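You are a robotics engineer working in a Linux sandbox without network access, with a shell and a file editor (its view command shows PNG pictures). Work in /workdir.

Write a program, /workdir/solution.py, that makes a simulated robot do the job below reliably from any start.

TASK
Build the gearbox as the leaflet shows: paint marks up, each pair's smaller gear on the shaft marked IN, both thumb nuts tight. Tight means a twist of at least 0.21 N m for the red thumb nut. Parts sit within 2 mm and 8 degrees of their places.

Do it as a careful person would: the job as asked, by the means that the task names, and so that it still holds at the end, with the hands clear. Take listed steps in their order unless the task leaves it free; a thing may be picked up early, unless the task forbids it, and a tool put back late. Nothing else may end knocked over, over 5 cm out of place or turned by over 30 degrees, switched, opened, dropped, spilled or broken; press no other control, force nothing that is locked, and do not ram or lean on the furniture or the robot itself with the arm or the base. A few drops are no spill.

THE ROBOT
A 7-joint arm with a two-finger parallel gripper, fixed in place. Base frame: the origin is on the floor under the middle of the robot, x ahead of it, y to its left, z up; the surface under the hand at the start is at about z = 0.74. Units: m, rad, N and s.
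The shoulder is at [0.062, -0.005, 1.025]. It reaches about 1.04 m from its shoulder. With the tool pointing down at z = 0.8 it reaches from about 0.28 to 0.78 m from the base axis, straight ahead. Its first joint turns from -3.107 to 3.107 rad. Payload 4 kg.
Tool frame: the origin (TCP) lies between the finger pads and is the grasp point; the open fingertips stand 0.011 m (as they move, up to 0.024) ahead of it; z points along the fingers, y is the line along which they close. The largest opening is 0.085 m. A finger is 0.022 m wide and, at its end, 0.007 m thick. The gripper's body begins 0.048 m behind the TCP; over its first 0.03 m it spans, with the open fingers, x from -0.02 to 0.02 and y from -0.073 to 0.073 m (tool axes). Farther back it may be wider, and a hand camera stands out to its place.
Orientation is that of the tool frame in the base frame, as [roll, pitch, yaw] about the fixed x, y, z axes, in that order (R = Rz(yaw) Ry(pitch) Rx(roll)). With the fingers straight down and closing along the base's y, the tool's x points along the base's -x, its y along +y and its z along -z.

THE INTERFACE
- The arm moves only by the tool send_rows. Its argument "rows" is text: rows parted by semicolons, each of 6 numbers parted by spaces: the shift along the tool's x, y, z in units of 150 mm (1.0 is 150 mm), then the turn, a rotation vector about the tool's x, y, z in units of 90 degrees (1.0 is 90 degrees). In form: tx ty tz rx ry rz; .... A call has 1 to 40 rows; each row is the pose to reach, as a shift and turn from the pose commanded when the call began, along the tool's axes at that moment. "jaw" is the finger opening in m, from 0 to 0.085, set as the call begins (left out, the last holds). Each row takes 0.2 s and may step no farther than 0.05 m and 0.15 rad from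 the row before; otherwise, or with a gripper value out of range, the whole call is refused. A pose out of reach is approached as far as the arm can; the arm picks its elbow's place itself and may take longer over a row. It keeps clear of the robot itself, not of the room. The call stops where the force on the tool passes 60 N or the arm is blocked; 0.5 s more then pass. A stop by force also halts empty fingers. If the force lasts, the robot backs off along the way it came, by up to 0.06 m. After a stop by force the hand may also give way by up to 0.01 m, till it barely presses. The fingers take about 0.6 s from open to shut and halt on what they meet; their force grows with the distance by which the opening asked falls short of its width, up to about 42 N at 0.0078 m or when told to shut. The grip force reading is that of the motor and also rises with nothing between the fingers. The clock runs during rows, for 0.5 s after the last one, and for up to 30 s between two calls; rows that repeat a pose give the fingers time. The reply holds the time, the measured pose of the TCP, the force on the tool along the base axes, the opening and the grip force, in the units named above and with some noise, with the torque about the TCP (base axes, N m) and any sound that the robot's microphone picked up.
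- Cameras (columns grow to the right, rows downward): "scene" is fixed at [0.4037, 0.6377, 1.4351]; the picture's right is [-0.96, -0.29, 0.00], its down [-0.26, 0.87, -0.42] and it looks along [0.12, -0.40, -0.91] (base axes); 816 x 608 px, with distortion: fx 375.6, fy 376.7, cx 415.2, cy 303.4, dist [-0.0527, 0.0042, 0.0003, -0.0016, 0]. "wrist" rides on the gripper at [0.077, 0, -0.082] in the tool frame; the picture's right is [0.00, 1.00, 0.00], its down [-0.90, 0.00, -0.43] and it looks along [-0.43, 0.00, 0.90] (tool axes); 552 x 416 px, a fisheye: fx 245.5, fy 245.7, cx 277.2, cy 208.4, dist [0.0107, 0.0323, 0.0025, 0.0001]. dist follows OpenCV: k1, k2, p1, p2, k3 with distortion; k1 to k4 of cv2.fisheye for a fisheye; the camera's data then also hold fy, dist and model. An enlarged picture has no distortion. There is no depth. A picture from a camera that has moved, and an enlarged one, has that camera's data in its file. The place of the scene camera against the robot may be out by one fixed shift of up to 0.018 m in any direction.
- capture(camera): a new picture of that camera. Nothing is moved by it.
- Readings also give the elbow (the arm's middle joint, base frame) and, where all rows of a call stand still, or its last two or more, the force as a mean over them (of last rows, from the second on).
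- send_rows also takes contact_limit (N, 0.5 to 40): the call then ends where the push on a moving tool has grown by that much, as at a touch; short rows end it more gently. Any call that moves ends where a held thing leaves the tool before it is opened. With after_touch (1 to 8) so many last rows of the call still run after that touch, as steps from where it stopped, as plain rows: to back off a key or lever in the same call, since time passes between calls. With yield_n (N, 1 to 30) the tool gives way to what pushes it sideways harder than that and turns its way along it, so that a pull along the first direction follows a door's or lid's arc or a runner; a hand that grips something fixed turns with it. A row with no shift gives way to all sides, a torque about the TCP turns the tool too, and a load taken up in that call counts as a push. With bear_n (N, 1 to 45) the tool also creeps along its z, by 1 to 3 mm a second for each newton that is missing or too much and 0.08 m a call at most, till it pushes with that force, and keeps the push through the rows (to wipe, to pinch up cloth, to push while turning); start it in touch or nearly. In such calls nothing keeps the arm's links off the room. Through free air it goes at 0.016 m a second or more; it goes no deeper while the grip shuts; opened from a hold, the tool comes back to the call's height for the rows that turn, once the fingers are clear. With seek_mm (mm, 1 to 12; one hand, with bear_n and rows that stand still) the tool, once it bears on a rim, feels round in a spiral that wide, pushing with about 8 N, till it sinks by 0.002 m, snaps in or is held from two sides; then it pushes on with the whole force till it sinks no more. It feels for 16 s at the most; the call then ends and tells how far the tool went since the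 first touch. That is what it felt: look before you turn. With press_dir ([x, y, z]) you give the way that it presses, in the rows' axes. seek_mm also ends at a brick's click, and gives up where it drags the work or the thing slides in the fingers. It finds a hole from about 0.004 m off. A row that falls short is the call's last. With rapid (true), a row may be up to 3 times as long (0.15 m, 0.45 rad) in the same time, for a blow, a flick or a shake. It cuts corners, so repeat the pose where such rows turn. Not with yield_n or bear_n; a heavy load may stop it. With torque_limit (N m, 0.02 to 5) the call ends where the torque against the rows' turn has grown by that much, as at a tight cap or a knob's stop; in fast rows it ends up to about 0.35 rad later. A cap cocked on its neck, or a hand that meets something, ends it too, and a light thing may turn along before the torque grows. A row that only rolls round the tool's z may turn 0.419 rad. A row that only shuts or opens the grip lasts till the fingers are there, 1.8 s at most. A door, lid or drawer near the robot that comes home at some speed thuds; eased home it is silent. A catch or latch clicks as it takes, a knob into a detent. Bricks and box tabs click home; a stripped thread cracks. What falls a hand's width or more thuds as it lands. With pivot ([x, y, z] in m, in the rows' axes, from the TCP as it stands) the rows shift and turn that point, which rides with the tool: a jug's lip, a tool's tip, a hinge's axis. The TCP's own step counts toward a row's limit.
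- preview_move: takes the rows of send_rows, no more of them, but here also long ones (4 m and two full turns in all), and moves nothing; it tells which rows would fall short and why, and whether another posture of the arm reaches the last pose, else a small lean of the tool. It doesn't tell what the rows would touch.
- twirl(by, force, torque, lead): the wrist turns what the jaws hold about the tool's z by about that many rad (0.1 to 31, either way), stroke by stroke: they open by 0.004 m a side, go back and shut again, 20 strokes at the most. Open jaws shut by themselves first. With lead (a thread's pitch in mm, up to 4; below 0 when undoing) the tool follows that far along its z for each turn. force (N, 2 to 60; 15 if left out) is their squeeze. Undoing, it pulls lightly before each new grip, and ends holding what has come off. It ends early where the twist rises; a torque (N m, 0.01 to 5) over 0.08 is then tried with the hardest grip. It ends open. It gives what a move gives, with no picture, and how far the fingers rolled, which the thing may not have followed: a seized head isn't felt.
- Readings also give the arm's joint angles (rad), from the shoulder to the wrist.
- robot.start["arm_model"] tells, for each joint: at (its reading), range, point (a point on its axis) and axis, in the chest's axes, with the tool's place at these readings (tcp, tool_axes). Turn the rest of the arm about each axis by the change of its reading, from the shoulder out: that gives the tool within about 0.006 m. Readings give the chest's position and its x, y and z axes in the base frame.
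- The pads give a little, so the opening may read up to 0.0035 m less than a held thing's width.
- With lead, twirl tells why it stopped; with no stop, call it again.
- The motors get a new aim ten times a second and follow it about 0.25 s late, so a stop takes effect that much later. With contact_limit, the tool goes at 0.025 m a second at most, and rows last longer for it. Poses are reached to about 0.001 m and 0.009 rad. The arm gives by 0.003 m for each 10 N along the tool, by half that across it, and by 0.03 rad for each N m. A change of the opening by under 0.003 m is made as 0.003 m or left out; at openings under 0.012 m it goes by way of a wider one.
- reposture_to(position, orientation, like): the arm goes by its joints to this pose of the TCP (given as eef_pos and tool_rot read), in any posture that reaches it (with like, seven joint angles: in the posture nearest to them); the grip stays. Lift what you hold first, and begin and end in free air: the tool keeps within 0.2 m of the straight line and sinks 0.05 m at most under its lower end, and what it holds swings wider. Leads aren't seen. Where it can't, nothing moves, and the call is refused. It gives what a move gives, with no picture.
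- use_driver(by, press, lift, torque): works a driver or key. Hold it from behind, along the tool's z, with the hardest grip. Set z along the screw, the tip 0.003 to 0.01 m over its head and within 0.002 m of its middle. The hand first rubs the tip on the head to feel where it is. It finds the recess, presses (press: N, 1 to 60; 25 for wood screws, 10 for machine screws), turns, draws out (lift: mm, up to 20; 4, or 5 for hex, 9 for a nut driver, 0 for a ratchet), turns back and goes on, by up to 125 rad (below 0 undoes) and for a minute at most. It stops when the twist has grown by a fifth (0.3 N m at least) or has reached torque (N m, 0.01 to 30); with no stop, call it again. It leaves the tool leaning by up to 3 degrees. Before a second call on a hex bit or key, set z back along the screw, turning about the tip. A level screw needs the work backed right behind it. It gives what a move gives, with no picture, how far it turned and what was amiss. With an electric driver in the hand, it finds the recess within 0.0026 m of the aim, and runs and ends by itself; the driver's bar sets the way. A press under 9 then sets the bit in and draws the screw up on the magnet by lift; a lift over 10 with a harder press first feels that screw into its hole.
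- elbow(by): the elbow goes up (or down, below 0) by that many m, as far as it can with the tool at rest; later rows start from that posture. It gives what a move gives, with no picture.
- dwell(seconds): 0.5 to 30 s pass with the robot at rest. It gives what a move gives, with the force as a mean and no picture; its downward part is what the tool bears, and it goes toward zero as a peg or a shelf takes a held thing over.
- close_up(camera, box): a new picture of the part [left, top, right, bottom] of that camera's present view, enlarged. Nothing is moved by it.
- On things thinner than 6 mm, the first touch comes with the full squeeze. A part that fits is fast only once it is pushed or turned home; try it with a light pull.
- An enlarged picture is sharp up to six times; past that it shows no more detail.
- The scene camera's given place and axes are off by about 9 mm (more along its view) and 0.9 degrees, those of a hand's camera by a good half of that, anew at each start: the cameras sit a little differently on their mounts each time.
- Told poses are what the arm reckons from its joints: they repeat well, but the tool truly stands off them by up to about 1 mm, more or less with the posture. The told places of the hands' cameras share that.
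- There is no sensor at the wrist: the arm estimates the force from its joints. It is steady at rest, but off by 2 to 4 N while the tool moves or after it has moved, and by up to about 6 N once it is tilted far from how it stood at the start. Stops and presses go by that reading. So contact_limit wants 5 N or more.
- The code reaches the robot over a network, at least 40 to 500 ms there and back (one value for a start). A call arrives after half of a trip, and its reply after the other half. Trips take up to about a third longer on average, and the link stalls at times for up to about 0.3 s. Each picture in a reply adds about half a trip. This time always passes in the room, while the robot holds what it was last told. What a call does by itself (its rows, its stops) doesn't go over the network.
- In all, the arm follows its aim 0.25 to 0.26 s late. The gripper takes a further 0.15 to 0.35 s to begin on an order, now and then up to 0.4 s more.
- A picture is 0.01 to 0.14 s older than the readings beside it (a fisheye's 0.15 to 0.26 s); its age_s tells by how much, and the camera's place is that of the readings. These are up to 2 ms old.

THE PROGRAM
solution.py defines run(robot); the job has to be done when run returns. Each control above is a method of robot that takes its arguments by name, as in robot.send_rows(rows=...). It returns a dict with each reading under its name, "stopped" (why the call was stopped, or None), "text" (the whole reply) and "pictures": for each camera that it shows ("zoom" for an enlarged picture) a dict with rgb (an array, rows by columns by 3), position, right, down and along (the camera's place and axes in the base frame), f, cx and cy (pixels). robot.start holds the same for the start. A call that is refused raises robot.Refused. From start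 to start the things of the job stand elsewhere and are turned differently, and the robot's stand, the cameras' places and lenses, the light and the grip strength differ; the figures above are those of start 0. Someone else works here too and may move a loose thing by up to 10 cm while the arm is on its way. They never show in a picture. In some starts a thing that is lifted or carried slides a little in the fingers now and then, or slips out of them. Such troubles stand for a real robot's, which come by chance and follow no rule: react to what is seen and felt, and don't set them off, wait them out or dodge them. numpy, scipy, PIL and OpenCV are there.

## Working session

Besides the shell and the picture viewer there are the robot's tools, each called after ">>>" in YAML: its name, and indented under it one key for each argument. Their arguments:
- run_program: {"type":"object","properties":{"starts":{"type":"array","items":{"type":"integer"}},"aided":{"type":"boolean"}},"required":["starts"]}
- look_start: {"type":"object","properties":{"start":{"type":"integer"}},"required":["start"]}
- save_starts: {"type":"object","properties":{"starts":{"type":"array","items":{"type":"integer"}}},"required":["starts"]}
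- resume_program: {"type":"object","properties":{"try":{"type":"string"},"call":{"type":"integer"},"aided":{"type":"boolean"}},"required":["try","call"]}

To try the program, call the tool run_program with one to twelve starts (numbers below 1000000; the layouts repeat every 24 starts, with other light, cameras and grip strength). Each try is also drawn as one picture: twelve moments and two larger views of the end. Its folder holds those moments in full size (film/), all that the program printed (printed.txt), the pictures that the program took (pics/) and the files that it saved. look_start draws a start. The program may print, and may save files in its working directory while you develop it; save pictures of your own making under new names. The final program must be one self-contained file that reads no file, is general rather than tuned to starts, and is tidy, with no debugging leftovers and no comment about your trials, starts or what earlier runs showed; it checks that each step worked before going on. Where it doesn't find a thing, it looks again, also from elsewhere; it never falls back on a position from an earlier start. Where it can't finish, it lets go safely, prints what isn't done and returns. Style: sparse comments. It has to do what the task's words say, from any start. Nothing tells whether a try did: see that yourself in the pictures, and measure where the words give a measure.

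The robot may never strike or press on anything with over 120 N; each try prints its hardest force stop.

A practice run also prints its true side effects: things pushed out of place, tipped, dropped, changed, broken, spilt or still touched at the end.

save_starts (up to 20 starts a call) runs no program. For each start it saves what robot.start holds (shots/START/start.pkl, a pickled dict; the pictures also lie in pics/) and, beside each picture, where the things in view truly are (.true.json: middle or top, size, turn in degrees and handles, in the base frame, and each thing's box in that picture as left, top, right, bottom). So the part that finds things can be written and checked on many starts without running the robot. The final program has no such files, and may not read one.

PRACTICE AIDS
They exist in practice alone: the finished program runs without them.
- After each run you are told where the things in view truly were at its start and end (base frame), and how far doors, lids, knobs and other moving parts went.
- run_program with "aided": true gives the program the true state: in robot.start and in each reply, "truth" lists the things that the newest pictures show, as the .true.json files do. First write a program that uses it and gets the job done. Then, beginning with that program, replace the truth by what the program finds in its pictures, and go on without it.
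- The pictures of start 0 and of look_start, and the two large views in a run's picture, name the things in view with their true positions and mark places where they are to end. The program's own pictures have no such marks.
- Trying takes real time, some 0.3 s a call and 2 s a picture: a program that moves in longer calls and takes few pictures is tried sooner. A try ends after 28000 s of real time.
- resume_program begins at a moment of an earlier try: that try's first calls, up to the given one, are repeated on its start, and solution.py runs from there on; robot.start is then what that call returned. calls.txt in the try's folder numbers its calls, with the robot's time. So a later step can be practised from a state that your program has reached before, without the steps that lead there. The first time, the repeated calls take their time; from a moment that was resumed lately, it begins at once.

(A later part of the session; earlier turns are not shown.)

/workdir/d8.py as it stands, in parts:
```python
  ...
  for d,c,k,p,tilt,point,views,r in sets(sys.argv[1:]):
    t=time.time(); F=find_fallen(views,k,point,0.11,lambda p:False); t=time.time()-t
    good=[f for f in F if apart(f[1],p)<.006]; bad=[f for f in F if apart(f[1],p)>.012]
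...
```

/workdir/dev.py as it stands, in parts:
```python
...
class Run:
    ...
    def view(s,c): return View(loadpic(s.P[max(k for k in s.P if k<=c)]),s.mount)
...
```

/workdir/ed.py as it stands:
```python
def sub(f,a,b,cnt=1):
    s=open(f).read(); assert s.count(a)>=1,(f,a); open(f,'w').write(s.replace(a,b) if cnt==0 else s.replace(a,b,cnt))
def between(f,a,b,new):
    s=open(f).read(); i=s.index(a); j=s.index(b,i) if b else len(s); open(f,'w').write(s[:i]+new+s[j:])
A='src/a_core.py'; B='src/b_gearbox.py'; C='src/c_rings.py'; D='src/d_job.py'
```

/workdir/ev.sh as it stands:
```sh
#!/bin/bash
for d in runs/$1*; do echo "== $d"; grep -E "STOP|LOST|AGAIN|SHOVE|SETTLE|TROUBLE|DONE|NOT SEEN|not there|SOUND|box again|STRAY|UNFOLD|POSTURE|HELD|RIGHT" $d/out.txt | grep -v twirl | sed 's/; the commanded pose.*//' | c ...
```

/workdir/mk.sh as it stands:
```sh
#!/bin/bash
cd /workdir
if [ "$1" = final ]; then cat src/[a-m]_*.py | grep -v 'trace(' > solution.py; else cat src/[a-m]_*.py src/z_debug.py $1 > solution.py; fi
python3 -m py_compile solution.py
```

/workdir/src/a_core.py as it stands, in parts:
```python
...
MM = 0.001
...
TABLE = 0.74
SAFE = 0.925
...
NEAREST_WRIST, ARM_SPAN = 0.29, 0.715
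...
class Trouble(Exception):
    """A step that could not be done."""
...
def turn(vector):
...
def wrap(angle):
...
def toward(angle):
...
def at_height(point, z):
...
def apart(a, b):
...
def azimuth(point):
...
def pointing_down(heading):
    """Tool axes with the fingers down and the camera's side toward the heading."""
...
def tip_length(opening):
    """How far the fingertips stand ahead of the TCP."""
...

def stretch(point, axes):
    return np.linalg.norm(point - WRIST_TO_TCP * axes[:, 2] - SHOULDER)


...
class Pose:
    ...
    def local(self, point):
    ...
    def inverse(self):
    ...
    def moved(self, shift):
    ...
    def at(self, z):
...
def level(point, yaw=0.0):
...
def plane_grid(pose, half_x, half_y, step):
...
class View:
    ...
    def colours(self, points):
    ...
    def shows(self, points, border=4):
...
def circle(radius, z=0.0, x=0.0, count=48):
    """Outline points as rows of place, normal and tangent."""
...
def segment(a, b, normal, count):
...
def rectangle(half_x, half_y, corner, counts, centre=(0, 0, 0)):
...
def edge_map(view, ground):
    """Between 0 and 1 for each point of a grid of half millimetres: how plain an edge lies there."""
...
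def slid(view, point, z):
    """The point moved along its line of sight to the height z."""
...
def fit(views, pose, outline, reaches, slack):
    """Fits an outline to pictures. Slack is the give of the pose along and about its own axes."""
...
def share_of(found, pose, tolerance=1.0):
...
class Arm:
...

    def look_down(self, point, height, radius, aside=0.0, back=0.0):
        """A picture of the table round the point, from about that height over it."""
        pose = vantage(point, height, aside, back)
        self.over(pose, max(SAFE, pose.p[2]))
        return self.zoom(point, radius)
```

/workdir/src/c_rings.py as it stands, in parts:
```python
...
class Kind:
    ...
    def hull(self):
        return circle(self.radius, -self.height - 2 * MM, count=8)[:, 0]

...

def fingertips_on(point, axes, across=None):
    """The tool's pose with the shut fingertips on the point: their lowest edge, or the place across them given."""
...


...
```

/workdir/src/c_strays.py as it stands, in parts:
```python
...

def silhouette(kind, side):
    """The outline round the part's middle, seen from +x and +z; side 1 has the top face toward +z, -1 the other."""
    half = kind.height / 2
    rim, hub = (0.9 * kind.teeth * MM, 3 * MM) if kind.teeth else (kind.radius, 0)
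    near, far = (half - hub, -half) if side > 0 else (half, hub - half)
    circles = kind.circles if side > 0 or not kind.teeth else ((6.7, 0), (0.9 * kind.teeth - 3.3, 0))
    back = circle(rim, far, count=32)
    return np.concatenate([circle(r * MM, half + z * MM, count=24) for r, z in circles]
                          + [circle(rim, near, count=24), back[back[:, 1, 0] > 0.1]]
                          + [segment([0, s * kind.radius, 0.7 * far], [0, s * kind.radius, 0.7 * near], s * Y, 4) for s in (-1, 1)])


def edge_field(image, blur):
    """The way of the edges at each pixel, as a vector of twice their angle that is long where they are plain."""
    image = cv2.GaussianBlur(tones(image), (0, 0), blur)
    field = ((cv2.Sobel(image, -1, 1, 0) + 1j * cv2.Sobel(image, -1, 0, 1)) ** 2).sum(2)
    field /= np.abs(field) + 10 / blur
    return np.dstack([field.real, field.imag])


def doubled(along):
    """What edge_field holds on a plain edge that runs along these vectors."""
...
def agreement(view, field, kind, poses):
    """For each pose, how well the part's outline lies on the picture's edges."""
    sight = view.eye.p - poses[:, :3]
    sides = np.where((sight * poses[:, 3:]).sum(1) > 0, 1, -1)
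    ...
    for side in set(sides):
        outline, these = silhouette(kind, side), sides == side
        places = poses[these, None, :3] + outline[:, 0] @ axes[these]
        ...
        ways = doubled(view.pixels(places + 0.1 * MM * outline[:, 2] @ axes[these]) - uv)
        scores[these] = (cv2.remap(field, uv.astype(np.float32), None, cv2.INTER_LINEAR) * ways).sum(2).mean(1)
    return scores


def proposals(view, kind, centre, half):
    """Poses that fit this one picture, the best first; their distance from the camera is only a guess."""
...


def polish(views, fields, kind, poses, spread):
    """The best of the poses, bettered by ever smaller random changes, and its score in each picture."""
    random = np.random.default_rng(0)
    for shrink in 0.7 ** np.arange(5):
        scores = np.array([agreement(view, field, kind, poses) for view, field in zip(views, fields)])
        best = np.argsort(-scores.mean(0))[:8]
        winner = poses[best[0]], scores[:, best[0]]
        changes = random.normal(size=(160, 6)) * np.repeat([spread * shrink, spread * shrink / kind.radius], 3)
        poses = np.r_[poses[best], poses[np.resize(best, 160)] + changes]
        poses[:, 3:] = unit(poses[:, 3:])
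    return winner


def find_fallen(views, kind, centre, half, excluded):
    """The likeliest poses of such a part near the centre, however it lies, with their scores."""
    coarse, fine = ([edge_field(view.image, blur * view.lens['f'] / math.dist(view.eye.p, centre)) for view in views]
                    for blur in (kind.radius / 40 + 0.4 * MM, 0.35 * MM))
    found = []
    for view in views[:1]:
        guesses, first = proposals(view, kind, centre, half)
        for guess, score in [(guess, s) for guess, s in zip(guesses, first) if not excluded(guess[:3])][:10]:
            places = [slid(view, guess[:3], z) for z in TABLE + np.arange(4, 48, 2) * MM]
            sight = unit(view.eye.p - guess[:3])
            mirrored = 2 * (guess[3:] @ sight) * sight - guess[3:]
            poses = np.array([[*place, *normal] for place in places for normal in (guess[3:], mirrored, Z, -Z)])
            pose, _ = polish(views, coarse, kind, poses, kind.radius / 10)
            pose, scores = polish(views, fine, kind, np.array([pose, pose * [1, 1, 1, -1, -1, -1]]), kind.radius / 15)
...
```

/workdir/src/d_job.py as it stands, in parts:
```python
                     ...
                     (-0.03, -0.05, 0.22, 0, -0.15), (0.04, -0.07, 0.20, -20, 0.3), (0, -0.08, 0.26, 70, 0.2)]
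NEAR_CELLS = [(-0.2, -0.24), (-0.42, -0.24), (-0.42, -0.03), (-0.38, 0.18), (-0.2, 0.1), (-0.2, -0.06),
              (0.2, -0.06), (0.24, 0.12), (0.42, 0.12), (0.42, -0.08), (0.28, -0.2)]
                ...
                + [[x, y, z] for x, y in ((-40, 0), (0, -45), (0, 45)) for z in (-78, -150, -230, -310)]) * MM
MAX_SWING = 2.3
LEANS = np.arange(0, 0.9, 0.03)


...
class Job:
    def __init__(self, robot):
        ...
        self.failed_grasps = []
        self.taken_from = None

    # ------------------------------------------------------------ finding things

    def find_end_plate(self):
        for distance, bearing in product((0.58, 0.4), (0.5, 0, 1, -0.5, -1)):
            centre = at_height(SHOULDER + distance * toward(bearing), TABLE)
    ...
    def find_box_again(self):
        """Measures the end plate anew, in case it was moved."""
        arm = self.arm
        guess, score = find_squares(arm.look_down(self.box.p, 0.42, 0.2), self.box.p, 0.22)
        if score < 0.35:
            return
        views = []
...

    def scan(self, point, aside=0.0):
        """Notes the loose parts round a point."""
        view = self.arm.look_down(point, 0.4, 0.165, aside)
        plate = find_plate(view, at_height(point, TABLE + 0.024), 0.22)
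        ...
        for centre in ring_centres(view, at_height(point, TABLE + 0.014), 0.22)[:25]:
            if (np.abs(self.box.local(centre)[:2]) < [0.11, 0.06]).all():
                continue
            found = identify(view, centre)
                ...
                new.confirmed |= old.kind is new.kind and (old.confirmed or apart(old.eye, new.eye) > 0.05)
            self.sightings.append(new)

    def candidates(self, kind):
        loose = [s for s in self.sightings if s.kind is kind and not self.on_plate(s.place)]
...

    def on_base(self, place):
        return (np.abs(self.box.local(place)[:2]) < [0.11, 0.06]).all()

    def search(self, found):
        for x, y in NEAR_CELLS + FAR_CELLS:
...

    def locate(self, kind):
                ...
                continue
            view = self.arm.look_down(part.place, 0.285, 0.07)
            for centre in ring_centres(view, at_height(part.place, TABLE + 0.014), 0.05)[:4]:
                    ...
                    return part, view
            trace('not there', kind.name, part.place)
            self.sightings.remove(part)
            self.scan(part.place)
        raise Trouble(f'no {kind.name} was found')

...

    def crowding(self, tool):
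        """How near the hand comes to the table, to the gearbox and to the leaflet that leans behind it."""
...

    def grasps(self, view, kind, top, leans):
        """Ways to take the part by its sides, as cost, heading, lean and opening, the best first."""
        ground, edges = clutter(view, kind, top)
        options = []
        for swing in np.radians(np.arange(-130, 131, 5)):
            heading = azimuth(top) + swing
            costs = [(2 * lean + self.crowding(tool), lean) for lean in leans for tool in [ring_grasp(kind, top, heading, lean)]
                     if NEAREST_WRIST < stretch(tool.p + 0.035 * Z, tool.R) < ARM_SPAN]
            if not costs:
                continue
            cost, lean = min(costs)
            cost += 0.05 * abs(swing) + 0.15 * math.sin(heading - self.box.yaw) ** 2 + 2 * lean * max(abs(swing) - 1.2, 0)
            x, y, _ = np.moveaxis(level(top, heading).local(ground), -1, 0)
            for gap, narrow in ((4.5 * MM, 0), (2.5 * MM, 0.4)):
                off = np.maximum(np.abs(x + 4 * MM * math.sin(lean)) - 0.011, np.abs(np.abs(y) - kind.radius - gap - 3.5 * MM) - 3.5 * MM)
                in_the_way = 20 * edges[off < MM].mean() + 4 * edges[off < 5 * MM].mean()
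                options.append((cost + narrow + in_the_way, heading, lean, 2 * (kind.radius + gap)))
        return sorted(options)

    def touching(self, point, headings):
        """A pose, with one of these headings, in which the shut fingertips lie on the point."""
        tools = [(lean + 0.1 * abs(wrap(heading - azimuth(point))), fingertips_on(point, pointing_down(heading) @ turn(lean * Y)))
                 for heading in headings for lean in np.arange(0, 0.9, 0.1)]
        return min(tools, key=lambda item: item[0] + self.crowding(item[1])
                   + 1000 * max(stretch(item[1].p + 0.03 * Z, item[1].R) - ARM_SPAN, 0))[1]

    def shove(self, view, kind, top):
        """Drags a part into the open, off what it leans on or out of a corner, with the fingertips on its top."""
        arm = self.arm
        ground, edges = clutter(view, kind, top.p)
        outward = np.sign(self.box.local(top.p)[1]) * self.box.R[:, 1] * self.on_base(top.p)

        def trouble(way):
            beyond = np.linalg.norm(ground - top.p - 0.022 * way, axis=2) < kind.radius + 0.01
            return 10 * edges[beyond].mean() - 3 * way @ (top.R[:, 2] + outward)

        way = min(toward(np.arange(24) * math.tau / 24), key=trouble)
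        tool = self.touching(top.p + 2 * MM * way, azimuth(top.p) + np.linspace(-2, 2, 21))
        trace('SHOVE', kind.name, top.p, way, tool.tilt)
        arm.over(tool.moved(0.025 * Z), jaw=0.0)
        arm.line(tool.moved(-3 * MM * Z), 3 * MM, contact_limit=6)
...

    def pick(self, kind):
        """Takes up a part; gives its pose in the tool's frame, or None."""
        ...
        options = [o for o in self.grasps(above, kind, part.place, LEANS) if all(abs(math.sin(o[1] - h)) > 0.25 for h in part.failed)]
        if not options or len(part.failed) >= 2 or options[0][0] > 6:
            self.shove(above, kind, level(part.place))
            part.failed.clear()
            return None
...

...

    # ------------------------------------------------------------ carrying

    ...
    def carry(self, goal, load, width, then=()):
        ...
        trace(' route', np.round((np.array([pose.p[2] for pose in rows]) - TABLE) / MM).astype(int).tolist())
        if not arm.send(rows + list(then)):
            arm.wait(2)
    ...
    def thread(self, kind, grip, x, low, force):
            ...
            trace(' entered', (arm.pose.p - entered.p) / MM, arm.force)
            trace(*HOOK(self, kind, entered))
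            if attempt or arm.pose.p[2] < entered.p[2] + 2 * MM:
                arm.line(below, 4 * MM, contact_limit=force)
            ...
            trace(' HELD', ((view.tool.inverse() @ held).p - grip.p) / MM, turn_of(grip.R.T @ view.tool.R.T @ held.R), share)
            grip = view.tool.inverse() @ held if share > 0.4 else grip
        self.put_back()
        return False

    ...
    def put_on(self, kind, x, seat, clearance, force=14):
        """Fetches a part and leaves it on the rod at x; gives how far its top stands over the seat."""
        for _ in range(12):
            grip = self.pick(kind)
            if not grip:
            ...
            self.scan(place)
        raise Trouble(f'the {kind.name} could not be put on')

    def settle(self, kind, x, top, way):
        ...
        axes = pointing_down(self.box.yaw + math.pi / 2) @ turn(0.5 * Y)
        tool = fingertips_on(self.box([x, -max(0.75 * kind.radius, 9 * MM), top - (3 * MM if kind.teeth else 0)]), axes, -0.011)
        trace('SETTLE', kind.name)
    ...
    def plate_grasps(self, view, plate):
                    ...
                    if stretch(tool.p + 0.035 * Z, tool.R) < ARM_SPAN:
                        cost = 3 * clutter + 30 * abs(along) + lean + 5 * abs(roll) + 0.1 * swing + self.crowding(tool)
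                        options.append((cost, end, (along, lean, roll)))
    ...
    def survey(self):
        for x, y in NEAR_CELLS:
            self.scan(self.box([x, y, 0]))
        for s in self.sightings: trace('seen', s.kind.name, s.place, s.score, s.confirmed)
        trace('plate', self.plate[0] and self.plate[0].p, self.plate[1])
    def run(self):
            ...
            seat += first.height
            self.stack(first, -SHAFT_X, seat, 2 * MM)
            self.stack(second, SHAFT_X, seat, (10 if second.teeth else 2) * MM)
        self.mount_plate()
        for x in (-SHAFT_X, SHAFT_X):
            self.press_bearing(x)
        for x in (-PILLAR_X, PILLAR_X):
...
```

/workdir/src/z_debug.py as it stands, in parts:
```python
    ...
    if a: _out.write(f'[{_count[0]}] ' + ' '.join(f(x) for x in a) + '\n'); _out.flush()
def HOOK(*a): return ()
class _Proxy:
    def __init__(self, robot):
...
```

```bash
cd /workdir; cat > /tmp/e.py <<'EOF'
from ed import *
S='src/c_strays.py'
between(S,"def silhouette","def edge_field",'''def silhouette(kind, side):
    """The outline round the part's middle as seen from +x and +z, and which of its points are of the rim.

    Side 1 has the top face toward +z, side -1 the underside."""
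    half = kind.height / 2
    radius, hub = (0.9 * kind.teeth * MM, 3 * MM) if kind.teeth else (kind.radius, 0)
    near, far = (half - hub, -half) if side > 0 else (half, hub - half)
    circles = kind.circles if side > 0 or not kind.teeth else ((6.7, 0), (0.9 * kind.teeth - 3.3, 0))
    face = np.concatenate([circle(r * MM, half + z * MM, count=24) for r, z in circles])
    ends = [segment([0, s * kind.radius, 0.7 * far], [0, s * kind.radius, 0.7 * near], s * Y, 4) for s in (-1, 1)]
    rim = np.concatenate([circle(radius, near, count=32)[9:24], np.roll(circle(radius, far, count=32), 7, 0)[:15], *ends])
    return np.r_[face, rim], np.arange(len(face) + len(rim)) >= len(face)


def weights(rim, facing):
    """The face counts as far as it is turned to the camera, the rim as far as it is turned away."""
    weight = np.where(rim, (1.1 - facing ** 2) / rim.sum(), (0.1 + facing ** 2) / (~rim).sum())
    return weight / 1.2


''')
sub(S,"outline, these = silhouette(kind, side), sides == side","(outline, rim), these = silhouette(kind, side), sides == side")
sub(S,"        scores[these] = (cv2.remap(field, uv.astype(np.float32), None, cv2.INTER_LINEAR) * ways).sum(2).mean(1)",
"""        hits = (cv2.remap(field, uv.astype(np.float32), None, cv2.INTER_LINEAR) * ways).sum(2)
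        scores[these] = (hits * weights(rim, (sight * z).sum(1)[these, None])).sum(1)""")
sub(S,"    sight = view.eye.p - poses[:, :3]","    sight = unit(view.eye.p - poses[:, :3])")
between(S,"def proposals","def polish",'''def proposals(view, kind, centre):
    """Poses that fit this one picture, each at a number of heights."""
    step, reach = (kind.radius + 8 * MM) / 32, 30
    grid = plane_grid(level(centre), kind.radius + 0.03, kind.radius + 0.03, step)
    field = edge_field(view.colours(grid), 1.0)
    near = np.linalg.norm(grid - centre, axis=2) < 0.022
    to_sight = turn(np.cross(Z, unit(view.eye.p - centre)))
    found = []
    for tilt in np.linspace(0, math.pi / 2, 10):
        count = max(1, round(36 * math.sin(tilt)))
        for spin, side in product(np.arange(count) * math.tau / count, (1, -1) if kind.teeth else (1,)):
            axes, (outline, rim) = turn(spin * Z) @ turn(-tilt * Y), silhouette(kind, side)
            column, row = np.round((outline[:, 0] @ axes.T)[:, :2] / step).astype(int).T + reach
            kernel = np.zeros((2 * reach + 1, 2 * reach + 1, 2))
            np.add.at(kernel, (row, column), doubled(outline[:, 2] @ axes.T) * weights(rim, axes[2, 2])[:, None])
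            score = sum(cv2.filter2D(field[..., k], -1, kernel[..., k]) for k in (0, 1))[near]
            found.append((score.max(), grid[near][score.argmax()], side * to_sight @ axes[:, 2]))
    return [[*slid(view, place, z), *normal] for _, place, normal in sorted(found, key=lambda item: -item[0])[:150]
            for z in TABLE + np.arange(4, 48, 2) * MM]


''')
between(S,"def polish",None,'''def polish(views, fields, kind, poses, spread):
    """The best of the poses, bettered by ever smaller random changes, and its score."""
    random = np.random.default_rng(0)
    for shrink in 0.75 ** np.arange(6):
        scores = np.mean([agreement(view, field, kind, poses) for view, field in zip(views, fields)], 0)
        best = np.argsort(-scores)[:10]
        winner = scores[best[0]], poses[best[0]]
        changes = random.normal(size=(200, 6)) * np.repeat([spread * shrink, 2 * spread * shrink / kind.radius], 3)
        poses = np.r_[poses[best], poses[np.resize(best, 200)] + changes]
        poses[:, 3:] = unit(poses[:, 3:])
    return winner


def fit_fallen(views, kind, centre):
    """The score and pose of such a part near the centre, however it lies."""
    coarse, fine = ([edge_field(view.image, blur * view.lens['f'] / math.dist(view.eye.p, centre)) for view in views]
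                    for blur in (0.6 * MM, 0.35 * MM))
    poses = np.concatenate([proposals(view, kind, centre) for view in views])
    found = []
    for low, high in ((-1, -0.5), (-0.5, 0.5), (0.5, 1)):
        these = poses[(poses[:, 5] >= low) & (poses[:, 5] <= high)]
        if len(these):
            _, pose = polish(views, coarse, kind, these, kind.radius / 12)
            found += [polish(views, fine, kind, np.array([pose * np.repeat([1, s], 3)]), kind.radius / 15) for s in (1, -1)]
    return sorted(found, key=lambda item: -item[0])
''')
sub('d8.py',"F=find_fallen(views,k,point,0.11,lambda p:False)","F=fit_fallen(views,k,at_height(p+np.random.uniform(-.008,.008,3),TABLE+.018))")
between('d8.py',"    good=",None,'''    s=lambda f:f'{f[0]:.2f} d{np.round((f[1][:3]-p)/MM).astype(int)} t{math.degrees(math.acos(f[1][5])):.0f}'
    print(c,k.name,tilt,'|',' | '.join(s(f) for f in F[:4]),f'{t:.1f}s')
''')
EOF
PYTHONPATH=. python3 /tmp/e.py; python3 d8.py 026_start5 027_start0
```

```text
47 bronze bush 0.0 | 0.83 d[ 0 -1  2] t179 | 0.82 d[ 0 -1  1] t4 | 0.82 d[ 0 -1  1] t6 | 0.81 d[ 0 -1  1] t175 2.9s
53 bronze bush 90.0 | 0.70 d[ 0 -1  1] t91 | 0.70 d[ 0 -1  1] t90 | 0.48 d[-2  0 -3] t68 | 0.47 d[-2  0 -3] t113 2.9s
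59 small yellow gear 0.0 | 0.71 d[ 0 -1  0] t2 | 0.71 d[ 0 -1  0] t2 | 0.67 d[ 0 -1  0] t177 | 0.66 d[ 0 -1 -1] t177 4.7s
65 large yellow gear 180.0 | 0.72 d[0 0 1] t178 | 0.72 d[0 0 0] t178 | 0.71 d[0 0 1] t177 | 0.40 d[0 1 1] t5 4.4s
71 small green gear 90.0 | 0.46 d[ 0  0 -1] t90 | 0.42 d[ 0  2 -1] t91 | 0.40 d[-3  0 -2] t88 | 0.36 d[-5  2 -6] t93 4.2s
77 large blue gear 22.0 | 0.65 d[ 0 -1  0] t23 | 0.63 d[ 0 -1  0] t23 | 0.63 d[ 0 -1 -2] t160 | 0.63 d[ 0 -1 -2] t161 4.3s
83 white gear 180.0 | 0.62 d[1 0 0] t176 | 0.62 d[ 1  0 -1] t175 | 0.62 d[ 1 -1  0] t176 | 0.44 d[1 0 2] t4 4.3s
89 black spacer 0.0 | 0.69 d[ 0 -1  0] t176 | 0.69 d[ 0 -1  0] t4 | 0.54 d[23 -7 -8] t69 | 0.54 d[22 -7 -8] t111 2.8s
47 bronze bush 0.0 | 0.83 d[-1 -1  1] t175 | 0.83 d[-1 -1  1] t6 | 0.82 d[-1  0  1] t178 | 0.80 d[-1  0  1] t10 2.8s
53 small yellow gear 0.0 | 0.71 d[-1  0  0] t2 | 0.71 d[-1  0  1] t2 | 0.64 d[-1  0 -2] t178 | 0.63 d[-1  0 -2] t178 4.4s
59 large blue gear 19.0 | 0.62 d[-1 -1  0] t17 | 0.60 d[-1 -1  0] t16 | 0.59 d[-1 -1  0] t20 | 0.57 d[-1  0 -2] t163 4.1s
65 white gear 180.0 | 0.72 d[-1 -1  0] t177 | 0.71 d[ 0 -1  0] t176 | 0.70 d[-1  0  0] t177 | 0.47 d[ 0 -1  1] t6 4.1s
71 black spacer 0.0 | 0.79 d[-1 -1  1] t178 | 0.79 d[-1 -1  1] t4 | 0.47 d[ 0 -1  0] t63 | 0.47 d[ 0 -1 -1] t116 2.7s
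77 black spacer 90.0 | 0.81 d[-1 -1  0] t88 | 0.81 d[-1 -1 -1] t90 | 0.46 d[-1  0 -4] t156 | 0.46 d[ 0  0 -3] t27 2.7s
```

```bash
cd /workdir; cat > /tmp/e.py <<'EOF'
from ed import *
S='src/c_strays.py'
sub(S,'''    return sorted(found, key=lambda item: -item[0])
''','''    # The plain underside of a gear has fewer edges, and these fit its top as well.
    return max(found, key=lambda item: item[0] + 0.04 * item[1][5])


def newcomers(view, before, centre, kind, vacated):
    """Places where the picture has edges that an earlier one from the same place has not, the plainest first."""
    ground = plane_grid(level(at_height(centre, TABLE + 0.018)), 0.16, 0.16, MM / 2)
    old = cv2.dilate(edge_map(before, ground), np.ones((5, 5)))
    for place, radius in vacated:
        old[np.linalg.norm(ground - slid(before, place, ground[0, 0, 2]), axis=2) < radius + 6 * MM] = 0
    fresh = np.clip(edge_map(view, ground) - old, 0, 1) * view.shows(ground) * before.shows(ground)
    density = cv2.GaussianBlur(fresh, (0, 0), 1.3 * kind.radius / MM)
    peaks = (density == maximum_filter(density, 61)) & (density > 0.06)
    trace(' fresh', np.sort(density[peaks])[::-1] if peaks.any() else density.max())
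    return ground[peaks][np.argsort(-density[peaks])]


def part_pose(kind, pose):
    """The part's own frame from the row of its middle and its way up."""
    up = pose[3:]
    y = unit(np.cross(up, X if abs(up[0]) < 0.9 else Y))
    return Pose(pose[:3] + kind.height / 2 * up, np.c_[np.cross(y, up), y, up])
''')
sub(C,"        return circle(self.radius, -self.height - 2 * MM, count=8)[:, 0]","        return np.concatenate([circle(self.radius, z, count=8)[:, 0] for z in (0, -self.height - 2 * MM)])")
between(C,"def fingertips_on","# -----",'''def fingertips_on(point, axes):
    """The tool's pose with the lowest place of the shut fingertips on the point."""
    lowest = -np.clip(axes[2, :2] / 0.15, -1, 1) * [0.011, 0.007]
    return Pose(point - axes @ [*lowest, tip_length(0)], axes)


''')
sub(D,"axes, -0.011)","axes)")
sub(A,"aside=0.0, back=0.0):\n        \"\"\"A picture of the table","aside=0.0, back=0.0, **options):\n        \"\"\"A picture of the table")
sub(A,"self.over(pose, max(SAFE, pose.p[2]))","self.over(pose, max(SAFE, pose.p[2]), **options)")
between(D,"NEAR_CELLS =","HAND =",'''NEAR_CELLS = [(0, -0.2), (-0.2, -0.24), (-0.42, -0.24), (-0.42, -0.03), (-0.38, 0.18), (-0.2, 0.1), (-0.2, -0.06),
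              (0, 0.09), (0.2, -0.06), (0.24, 0.12), (0.42, 0.12), (0.42, -0.08), (0.28, -0.2)]
FAR_CELLS = [(-0.62, -0.24), (-0.62, 0), (-0.56, 0.22), (-0.3, 0.36), (0.3, 0.34),
             (0.6, 0.15), (0.6, -0.08), (0.46, -0.28), (-0.3, -0.38)]
''')
sub(D,"MAX_SWING = 2.3\n","MAX_SWING = 2.3\nLEAST_LEAN, MOST_LEAN = -0.7, 1.0\n")
sub(D,"""        self.taken_from = None

    # ---""","""        self.taken_from = None
        self.built = FLOOR
        self.surveyed, self.vacated = [], []
        self.watched = self.box_seen = None

    # ---""")
sub(D,'''        """Notes the loose parts round a point."""
        view = self.arm.look_down(point, 0.4, 0.165, aside)''','''        """Notes the loose parts round a point; gives the picture."""
        view = self.overview(point, aside)''')
sub(D,"    def scan(self",'''    def overview(self, point, aside=0.0):
        return self.arm.look_down(point, 0.4, 0.165, aside, jaw=0.085)

    def watch(self):
        """Keeps a picture of the gearbox as it stands, and measures it anew if it has moved."""
        for _ in range(2):
            point = self.box([0, -0.02, 0])
            self.watched = (point, self.overview(point))
            box, found = fit([self.watched[1]], self.box, BASE_OUTLINE, (3 * MM, 1.5 * MM), (0.01, 0.01, 0, 0, 0, 0.05))
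            self.box_seen = self.box_seen or box
            trace(' watch', self.box.local(box.p) / MM, box.yaw - self.box.yaw, share_of(found, box))
            if share_of(found, box) > 0.4 and np.linalg.norm(box(BOX_CORNERS) - self.box_seen(BOX_CORNERS), axis=1).max() < MM:
                return
            self.find_box_again()
            self.box_seen = None

    def scan(self''')
sub(D,"            if (np.abs(self.box.local(centre)[:2]) < [0.11, 0.06]).all():\n","            if self.on_base(centre):\n")
sub(D,"            self.sightings.append(new)\n","            self.sightings.append(new)\n        return view\n")
between(D,"    def on_base","    def search",'''    def on_base(self, place, margin=0.0):
        return (np.abs(self.box.local(place)[:2]) - margin < [0.11, 0.06]).all()

''')
between(D,"            view = self.arm.look_down(part.place, 0.285, 0.07)","            trace('not there'",'''            for aside in (0, 0.07):
                view = self.arm.look_down(part.place, 0.285, 0.07, aside)
                for centre in ring_centres(view, at_height(part.place, TABLE + 0.014), 0.05)[:4]:
                    found = identify(view, centre)
                    if found and found[0] is kind and found[2] > 0.5:
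                        part.place = slid(view, found[1].p, part.place[2])
                        return part, view
''')
between(D,"    def crowding","    def grasps",'''    def gearbox_points(self):
        """Points on the rods and on what is built so far."""
        rods = [(-PILLAR_X, 9, 9), (-SHAFT_X, 6, 22), (SHAFT_X, 6, 29), (PILLAR_X, 9, 9)]
        points = [circle((low if z < self.built else high) * MM, z, x, 10)[:, 0]
                  for x, high, low in rods for z in np.linspace(FLOOR + 5 * MM, SHAFT_TOP, 12)]
        if self.built > PILLAR_TOP:
            points += [rectangle(*PLATE_HALF, 0, (14, 4), z * Z)[:, 0] for z in np.linspace(FLOOR, PLATE_TOP, 7)]
        return self.box(np.concatenate(points))

    def crowding(self, tool, opening, gearbox):
        """How near the hand comes to the table, to the gearbox and to the leaflet that leans behind it."""
        x, y, z = self.box.local(tool(HAND)).T
        into_leaflet = np.minimum(y - 0.13 - 0.55 * z, 0.33 - np.abs(x))
        cost = max(into_leaflet.max(), 0) / 0.04 + max(0.006 - z.min(), 0) / 0.002
        if apart(tool.p, self.box.p) > 0.35:
            return cost
        gap = distance_to_hand(tool.local(gearbox), opening)
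        return cost + (max(4 * MM - gap, 0) / MM) ** 2 + math.exp(-gap / 0.015)

''')
sub(A,"def stretch(",'''def distance_to_hand(points, opening):
    """From the nearest of these points in the tool's frame; all but the fingertips are given some room."""
    jaw, tip = opening / 2 / MM, tip_length(opening) / MM
    blocks = np.array([[-11, 11, jaw, jaw + 7, -5, tip], [-17, 17, 0, jaw + 18, -25, -5], [-24, 24, 0, jaw + 40, -48, -25],
                       [-26, 26, 0, 78, -78, -48], [-48, 48, 0, 56, -310, -78], [0, 110, 0, 36, -130, -56]]) * MM
    points = np.c_[points[:, 0], np.abs(points[:, 1]), points[:, 2]][:, None]
    return np.linalg.norm(points - np.clip(points, blocks[:, ::2], blocks[:, 1::2]), axis=2).min()


def stretch(''')
between(D,"    def grasps","    def pick(self",'''    def grasps(self, view, kind, top, leans):
        """Ways to take the part by its sides, as cost, heading, lean and opening, the best first."""
        ground, edges = clutter(view, kind, top)
        if top[2] - kind.height > TABLE + 0.016 and self.on_base(top):
            edges = 0 * edges
        options, gearbox = [], self.gearbox_points()
        for swing in np.radians(np.arange(-130, 131, 5)):
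            heading = azimuth(top) + swing
            costs = [(2 * (lean - leans[0]) + self.crowding(tool, 2 * kind.radius + 7 * MM, gearbox), lean)
                     for lean in leans for tool in [ring_grasp(kind, top, heading, lean)]
                     if NEAREST_WRIST < stretch(tool.p + 0.035 * Z, tool.R) < ARM_SPAN]
            if not costs:
                continue
            cost, lean = min(costs)
            cost += 0.05 * abs(swing) + 0.15 * math.sin(heading - self.box.yaw) ** 2 + 2 * lean * max(abs(swing) - 1.2, 0)
            x, y, _ = np.moveaxis(level(top, heading).local(ground), -1, 0)
            for gap, narrow in ((4.5 * MM, 0), (2.5 * MM, 0.4)):
                off = np.maximum(np.abs(x + 4 * MM * math.sin(lean)) - 0.011, np.abs(np.abs(y) - kind.radius - gap - 3.5 * MM) - 3.5 * MM)
                in_the_way = 20 * edges[off < MM].mean() + 4 * edges[off < 5 * MM].mean()
                options.append((cost + narrow + in_the_way, heading, lean, 2 * (kind.radius + gap)))
        return sorted(option for option in options if option[0] < 6)

    def touching(self, point, way):
        """The freest pose with the shut fingertips on the point, to be moved on by the way given."""
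        gearbox, tools = self.gearbox_points(), []
        for swing, side, lean in product(np.linspace(-2, 2, 11), np.linspace(-2.4, 2.4, 13), np.arange(0, 1.1, 0.15)):
            axes = turn(lean * np.cross(toward(azimuth(point) + side), Z)) @ pointing_down(azimuth(point) + swing)
            tool = fingertips_on(point, axes)
            if all(NEAREST_WRIST < stretch(tool.p + shift, axes) < ARM_SPAN for shift in (0.03 * Z, way)):
                tools.append((lean * (1 + 0.3 * abs(side)) + 0.1 * abs(swing) + self.crowding(tool, 0, gearbox), tool))
        cost, tool = min(tools, key=lambda item: item[0], default=(math.inf, None))
        trace(' touching', cost)
        if cost > 8:
            raise Trouble('a part lies where the hand cannot get at it')
        return tool

    def shove(self, view, kind, pose):
        """Drags a part into the open, off what it leans on or out of a corner, with the fingertips on its top."""
        arm, middle, up = self.arm, pose[:3], pose[3:] * math.copysign(1, pose[5])
        ground, edges = clutter(view, kind, middle + kind.height / 2 * Z)
        outward = np.sign(self.box.local(middle)[1]) * self.box.R[:, 1] * self.on_base(middle)

        def trouble(way):
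            beyond = np.linalg.norm(ground - middle - 0.022 * way, axis=2) < kind.radius + 0.01
            return 10 * edges[beyond].mean() - way @ (3 * up + 12 * outward)

        way = 0.022 * min(toward(np.arange(24) * math.tau / 24), key=trouble)
        tool = self.touching(middle + (kind.height / 2 if up[2] > 0.5 else kind.radius) * Z, way)
        trace('SHOVE', kind.name, pose, way, tool.tilt)
        arm.over(tool.moved(0.025 * Z), jaw=0.0)
        arm.line(tool.moved(-5 * MM * Z), 3 * MM, contact_limit=6)
        arm.line(arm.aim.moved(way), 2 * MM, bear_n=7, press_dir=list(-Z @ arm.aim.R))
        trace(' shoved', (arm.pose.p - tool.p) / MM, arm.force, arm.reply['stopped'])
        arm.aim = arm.pose
        arm.rise(tool.p[2] + 0.03)

''')
between(D,"        if not options or len(part.failed) >= 2","            part.failed.clear()",'''        if not options or len(part.failed) >= 2:
            self.shove(above, kind, np.r_[part.place - kind.height / 2 * Z, Z])
''')
sub(D,"            self.sightings.remove(part)\n            grip =","            self.sightings.remove(part)\n            self.vacated.append((pose.p, kind.radius))\n            grip =")
sub(D,"    # ------------------------------------------------------------ carrying",'''    # ------------------------------------------------------------ parts that have fallen

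    def find_fallen(self, kind, near):
        """The pose of a part that was not there at the survey, and a close picture from above; or None."""
        for cell in sorted([self.watched] + self.surveyed, key=lambda cell: apart(cell[0], near)):
            point, before = cell
            for place in newcomers(self.overview(point), before, point, kind, self.vacated)[:4]:
                if any(apart(place, s.place) < s.kind.radius for s in self.sightings):
                    continue
                if cell is not self.watched and self.on_base(place, 0.04):
                    continue
                views = [self.arm.look_down(place, 0.28, 0.055, *way) for way in ((0.13, 0.06), (-0.13, 0.06), (0, 0))]
                score, pose = fit_fallen(views, kind, place)
                trace('FALLEN', kind.name, place, score, pose, self.box.local(pose[:3]) / MM)
                if score > 0.4:
                    return pose, views[-1]
        return None

    def take_fallen(self, kind, pose, view, failed):
        """Takes up a part however it lies; gives its pose in the tool's frame, or None."""
        top = pose[:3] + kind.height / 2 * Z
        overturned = kind.teeth and pose[5] < -0.5
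        options = [o for o in self.grasps(view, kind, top, [MOST_LEAN]) if o[0] < 2] if overturned else []
        options = [o for o in options + self.grasps(view, kind, top, LEANS) if abs(pose[3:] @ toward(o[1] + math.pi / 2)) < 0.12
                   and all(abs(math.sin(o[1] - heading)) > 0.25 for heading in failed)]
        if not options or len(failed) >= 2:
            self.shove(view, kind, pose)
            failed.clear()
            return None
        cost, heading, lean, opening = options[0]
        trace(' fallen grasp', cost, math.degrees(wrap(heading - azimuth(top))), lean, opening)
        tool = ring_grasp(kind, top, heading, lean)
        self.arm.over(tool.moved(0.035 * Z), jaw=opening)
        if not self.take(tool, 2 * kind.radius):
            failed.append(heading)
            return None
        failed.clear()
        return self.arm.pose.inverse() @ part_pose(kind, pose)

    def set_down(self, kind, grip):
        """Lays the held part on a free spot before the gearbox, turned paint up as far as the hand can lean."""
        arm, width = self.arm, 2 * kind.radius
        spots = plane_grid(level(self.box([0, -0.13, -BASE_TOP]), self.box.yaw), 0.06, 0.02, 0.02).reshape(-1, 3)
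        spot = min(spots, key=lambda spot: edge_map(self.watched[1], plane_grid(level(spot), 0.045, 0.045, MM / 2)).mean()
                   + 0.1 * apart(spot, spots.mean(0)))
        lean = math.atan2(grip.R[0, 2], -grip.R[2, 2])
        if not kind.teeth or abs(lean) > 2.4:
            lean = (lean - LEAST_LEAN) % math.pi + LEAST_LEAN
        heading = azimuth(spot) + math.copysign(math.pi / 2, swing_and_lean(arm.aim)[0])
        tool = Pose(spot, pointing_down(heading) @ turn(np.clip(lean, LEAST_LEAN, MOST_LEAN) * Y))
        load = np.r_[grip(kind.hull), [[x, 0, tip_length(width)] for x in (-0.011, 0.011)]]
        tool = tool.moved(spot - at_height(tool(load).mean(0), tool(load)[:, 2].min()))
        if self.carry(tool.moved(0.025 * Z), load, arm.opening):
            arm.line(tool.moved(-4 * MM * Z), 3 * MM, contact_limit=6)
        trace(' set down', lean, (arm.pose.p - tool.p) / MM, arm.opening, arm.reply['joint angles'], arm.reply['stopped'])
        part = arm.pose @ grip
        self.let_go(width)
        arm.rise(arm.aim.p[2] + 0.04)
        return part

    def recover(self, kind, near):
        """Finds a part that has fallen and, step by step, gets it to lie flat and paint up in the open."""
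        failed, left = [], None
        for _ in range(10):
            found = self.find_fallen(kind, near)
            if not found:
                return
            pose, view = found
            near = pose[:3]
            if kind.teeth and left and abs(pose[5]) < 0.5 and pose[3:] @ left.R[:, 2] < -0.8:
                pose[3:] *= -1
            flat = (pose[5] if kind.teeth else abs(pose[5])) > (0.993 if kind.teeth else 0.98)
            if flat and near[2] - kind.height / 2 < TABLE + 7 * MM and not self.on_base(near):
                self.sightings.append(Sighting(kind, at_height(near, TABLE + kind.height + 2 * MM), 2.0, near, True))
                return
            grip = self.take_fallen(kind, pose, view, failed)
            if grip:
                left = self.set_down(kind, grip)
                near = left.p

    # ------------------------------------------------------------ carrying''')
between(D,"        for _ in range(12):\n            grip = self.pick(kind)","        raise Trouble(f'the {kind.name} could not be put on')",'''        arm, width = self.arm, 2 * kind.radius
        self.watch()
        for _ in range(12):
            grip = self.pick(kind)
            if not grip:
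                trace('AGAIN', kind.name)
                continue
            threaded, excess = self.thread(kind, grip, x, seat + clearance, force), None
            if not threaded and arm.opening > width - 8.5 * MM:
                trace('STILL HELD', kind.name, arm.pose.p, arm.opening)
                self.set_down(kind, grip)
            place = arm.pose.p
            if not threaded:
                trace('LOST', kind.name, place, self.box.local(place) / MM, arm.opening)
                arm.rise(SAFE, jaw=width + 10 * MM)
            if apart(place, self.rod(x, 0)) < 0.05:
                excess = self.excess(kind, x, seat)
            if threaded and excess is None:
                self.find_box_again()
                excess = self.excess(kind, x, seat)
            if excess is not None:
                return excess
            self.recover(kind, place)
''')
sub(D,"""            grip = view.tool.inverse() @ held if share > 0.4 else grip
        self.put_back()
""","""            grip = view.tool.inverse() @ held if share > 0.4 else grip
""")
sub(D,"        options = []\n        for end in (plate,","        options, gearbox = [], self.gearbox_points()\n        for end in (plate,")
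sub(D,"0.1 * swing + self.crowding(tool)","0.1 * swing + self.crowding(tool, 0.056, gearbox)")
sub(D,"""        for x, y in NEAR_CELLS:
            self.scan(self.box([x, y, 0]))
        for s in""","""        points = [self.box([x, y, 0]) for x, y in NEAR_CELLS]
        self.surveyed = [(point, self.scan(point)) for point in points]
        for s in""")
sub(D,"""            self.stack(first, -SHAFT_X, seat, 2 * MM)
""","""            self.stack(first, -SHAFT_X, seat, 2 * MM)
            self.built = seat
""")
sub(D,"""        self.mount_plate()
        for x""","""        self.mount_plate()
        self.built = PLATE_TOP
        for x""")
sub(D,"        arm = self.arm\n        for _ in range(8):\n            grip = self.pick_plate()","        arm = self.arm\n        self.watch()\n        for _ in range(8):\n            grip = self.pick_plate()")
sub(D,"            trace(*HOOK(self, kind, entered))\n","")
sub('src/z_debug.py',"def HOOK(*a): return ()\n","")
sub(D,"        if not arm.send(rows + list(then)):","        if not arm.send(rows + list(then)):")
EOF
PYTHONPATH=. python3 /tmp/e.py
cat > src/t_drop.py <<'EOF'

import random
_rng = random.Random()
_send = Arm.send
_carry = Job.carry
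DROP, LATE = 0.6, 0.6
def _faulty(self, goal, load, width, then=()):
    arm = self.arm
    if not then or _rng.random() > DROP:
        return _carry(self, goal, load, width, then)
    def send(poses, **o):
        arm.send = lambda *a, **k: _send(arm, *a, **k)
        n = len(poses)
        k = _rng.randint(n - 8, n - 4) if _rng.random() < LATE else _rng.randint(1, n - 8)
        k = max(k, 1)
        _send(arm, poses[:k])
        if not arm.holds(width): return False
        trace('DROP at', k, n)
        _send(arm, poses[k:k + 2], jaw=min(0.085, width + 0.012))
        _send(arm, [arm.aim], jaw=width - 0.01)
        return False
    arm.send = send
    return _carry(self, goal, load, width, then)
Job.carry = _faulty
_ff = Job.find_fallen
def _find(self, kind, near):
    r = _ff(self, kind, near)
    T = self.arm.robot.capture(camera='wrist').get('truth', [])
    trace('TRUTH', [(t['centre'], t['tilt']) for t in T if all(w in t['name'] for w in kind.name.split())])
    return r
Job.find_fallen = _find
def _run(robot, _inner=_run):
    _rng.seed(round(robot.start['eef_pos'][0] * 1e4) + round(robot.start['pictures']['wrist']['f'] * 100))
    _inner(robot)
EOF
./mk.sh src/t_drop.py; sed -i 's/|HELD|RIGHT/|HELD|FALLEN|TRUTH|DROP|set down|fallen grasp|shoved|fresh/' ev.sh
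```

```text
(no output)
```

>>> run_program:
  starts: [10,13]
  aided: true

```text
start 10: the program ran to its end; ended at 1341 s after 730 calls; force stops 0; side effects: none; picture: runs/028_start10/film.png
truly, at the start (base frame, m): gearbox end plate middle [0.476, 0.358, 0.806], turned -38.0 degrees; bronze bush middle [0.527, 0.138, 0.748], turned -45.0 degrees; bronze bush middle [0.573, 0.184, 0.748], turned -45.0 degrees; small red marked gear middle [0.099, 0.44, 0.746], turned 37.0 degrees; large red marked gear middle [0.33, 0.715, 0.746], turned 61.0 degrees; small yellow marked gear middle [0.017, 0.562, 0.746], turned 47.0 degrees; large yellow marked gear middle [0.304, 0.474, 0.75], turned -45.0 degrees; small green marked gear middle [0.254, 0.41, 0.75], turned -45.0 degrees; large green marked gear middle [0.119, 0.583, 0.75], turned 156.0 degrees; small blue marked gear middle [0.18, 0.463, 0.75], turned 82.0 degrees; large blue marked gear middle [0.267, 0.612, 0.75], turned -82.0 degrees; white marked gear middle [0.046, 0.5, 0.746], turned -80.0 degrees; white marked gear middle [0.362, 0.532, 0.75], turned -45.0 degrees; black spacer middle [0.569, 0.096, 0.75], turned -45.0 degrees; black spacer middle [0.695, 0.063, 0.75], turned -175.0 degrees; bearing plate middle [0.7, 0.184, 0.758], turned -45.0 degrees
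truly, at the end (base frame, m): gearbox end plate middle [0.476, 0.358, 0.806], turned -38.0 degrees; bronze bush middle [0.461, 0.37, 0.768], turned -154.0 degrees; small red marked gear middle [0.46, 0.37, 0.779], turned 44.0 degrees; large red marked gear middle [0.492, 0.346, 0.779], turned -21.0 degrees; small yellow marked gear middle [0.46, 0.37, 0.791], turned 44.0 degrees; large yellow marked gear middle [0.492, 0.346, 0.791], turned -80.0 degrees; small green marked gear middle [0.46, 0.37, 0.803], turned -36.0 degrees; large green marked gear middle [0.492, 0.346, 0.803], turned 163.0 degrees; small blue marked gear middle [0.46, 0.37, 0.815], turned 24.0 degrees; large blue marked gear middle [0.492, 0.346, 0.815], turned -67.0 degrees; white marked gear middle [0.4, 0.25, 0.761], turned -142.0 degrees; white marked gear middle [0.46, 0.37, 0.827], turned -32.0 degrees; black spacer middle [0.569, 0.096, 0.75], turned -45.0 degrees; black spacer middle [0.695, 0.063, 0.75], turned -175.0 degrees; bearing plate middle [0.7, 0.184, 0.758], turned -45.0 degrees; small ball bearing middle [0.612, 0.053, 0.75], turned -45.0 degrees
Not done: no white gear was found

start 13: the program ran to its end; ended at 809 s after 482 calls; force stops 0; side effects: none; picture: runs/028_start13/film.png
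truly, at the start (base frame, m): gearbox end plate middle [0.546, 0.289, 0.806], turned -47.0 degrees; bronze bush middle [0.597, 0.067, 0.748], turned -45.0 degrees; bronze bush middle [0.678, 0.118, 0.748], turned 76.0 degrees; small red marked gear middle [0.136, 0.543, 0.746], turned 157.0 degrees; large red marked gear middle [0.381, 0.644, 0.746], turned -34.0 degrees; small yellow marked gear middle [0.158, 0.47, 0.75], turned 155.0 degrees; large yellow marked gear middle [0.375, 0.403, 0.75], turned -45.0 degrees; small green marked gear middle [0.325, 0.34, 0.75], turned -45.0 degrees; large green marked gear middle [0.234, 0.312, 0.746], turned 141.0 degrees; small blue marked gear middle [0.252, 0.413, 0.75], turned 159.0 degrees; large blue marked gear middle [0.31, 0.572, 0.75], turned -161.0 degrees; white marked gear middle [0.158, 0.38, 0.746], turned -67.0 degrees; white marked gear middle [0.433, 0.461, 0.75], turned -45.0 degrees; black spacer middle [0.64, 0.025, 0.75], turned -45.0 degrees; black spacer middle [0.781, -0.033, 0.75], turned -114.0 degrees; bearing plate middle [0.771, 0.113, 0.758], turned -45.0 degrees
truly, at the end (base frame, m): gearbox end plate middle [0.546, 0.289, 0.806], turned -47.0 degrees; bronze bush middle [0.533, 0.303, 0.768], turned 45.0 degrees; small red marked gear middle [0.533, 0.303, 0.779], turned 180.0 degrees; large red marked gear middle [0.559, 0.274, 0.779], turned -158.0 degrees; small yellow marked gear middle [0.446, 0.196, 0.756], turned -153.0 degrees; large yellow marked gear middle [0.375, 0.403, 0.75], turned -45.0 degrees; small green marked gear middle [0.325, 0.34, 0.75], turned -45.0 degrees; large green marked gear middle [0.234, 0.312, 0.746], turned 141.0 degrees; small blue marked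 gear middle [0.252, 0.413, 0.75], turned 159.0 degrees; large blue marked gear middle [0.31, 0.572, 0.75], turned -161.0 degrees; white marked gear middle [0.158, 0.38, 0.746], turned -67.0 degrees; white marked gear middle [0.433, 0.461, 0.75], turned -45.0 degrees; black spacer middle [0.64, 0.025, 0.75], turned -45.0 degrees; black spacer middle [0.781, -0.033, 0.75], turned -114.0 degrees; bearing plate middle [0.771, 0.113, 0.758], turned -45.0 degrees; small ball bearing middle [0.682, -0.017, 0.75], turned -45.0 degrees
Not done: no small yellow gear was found
```

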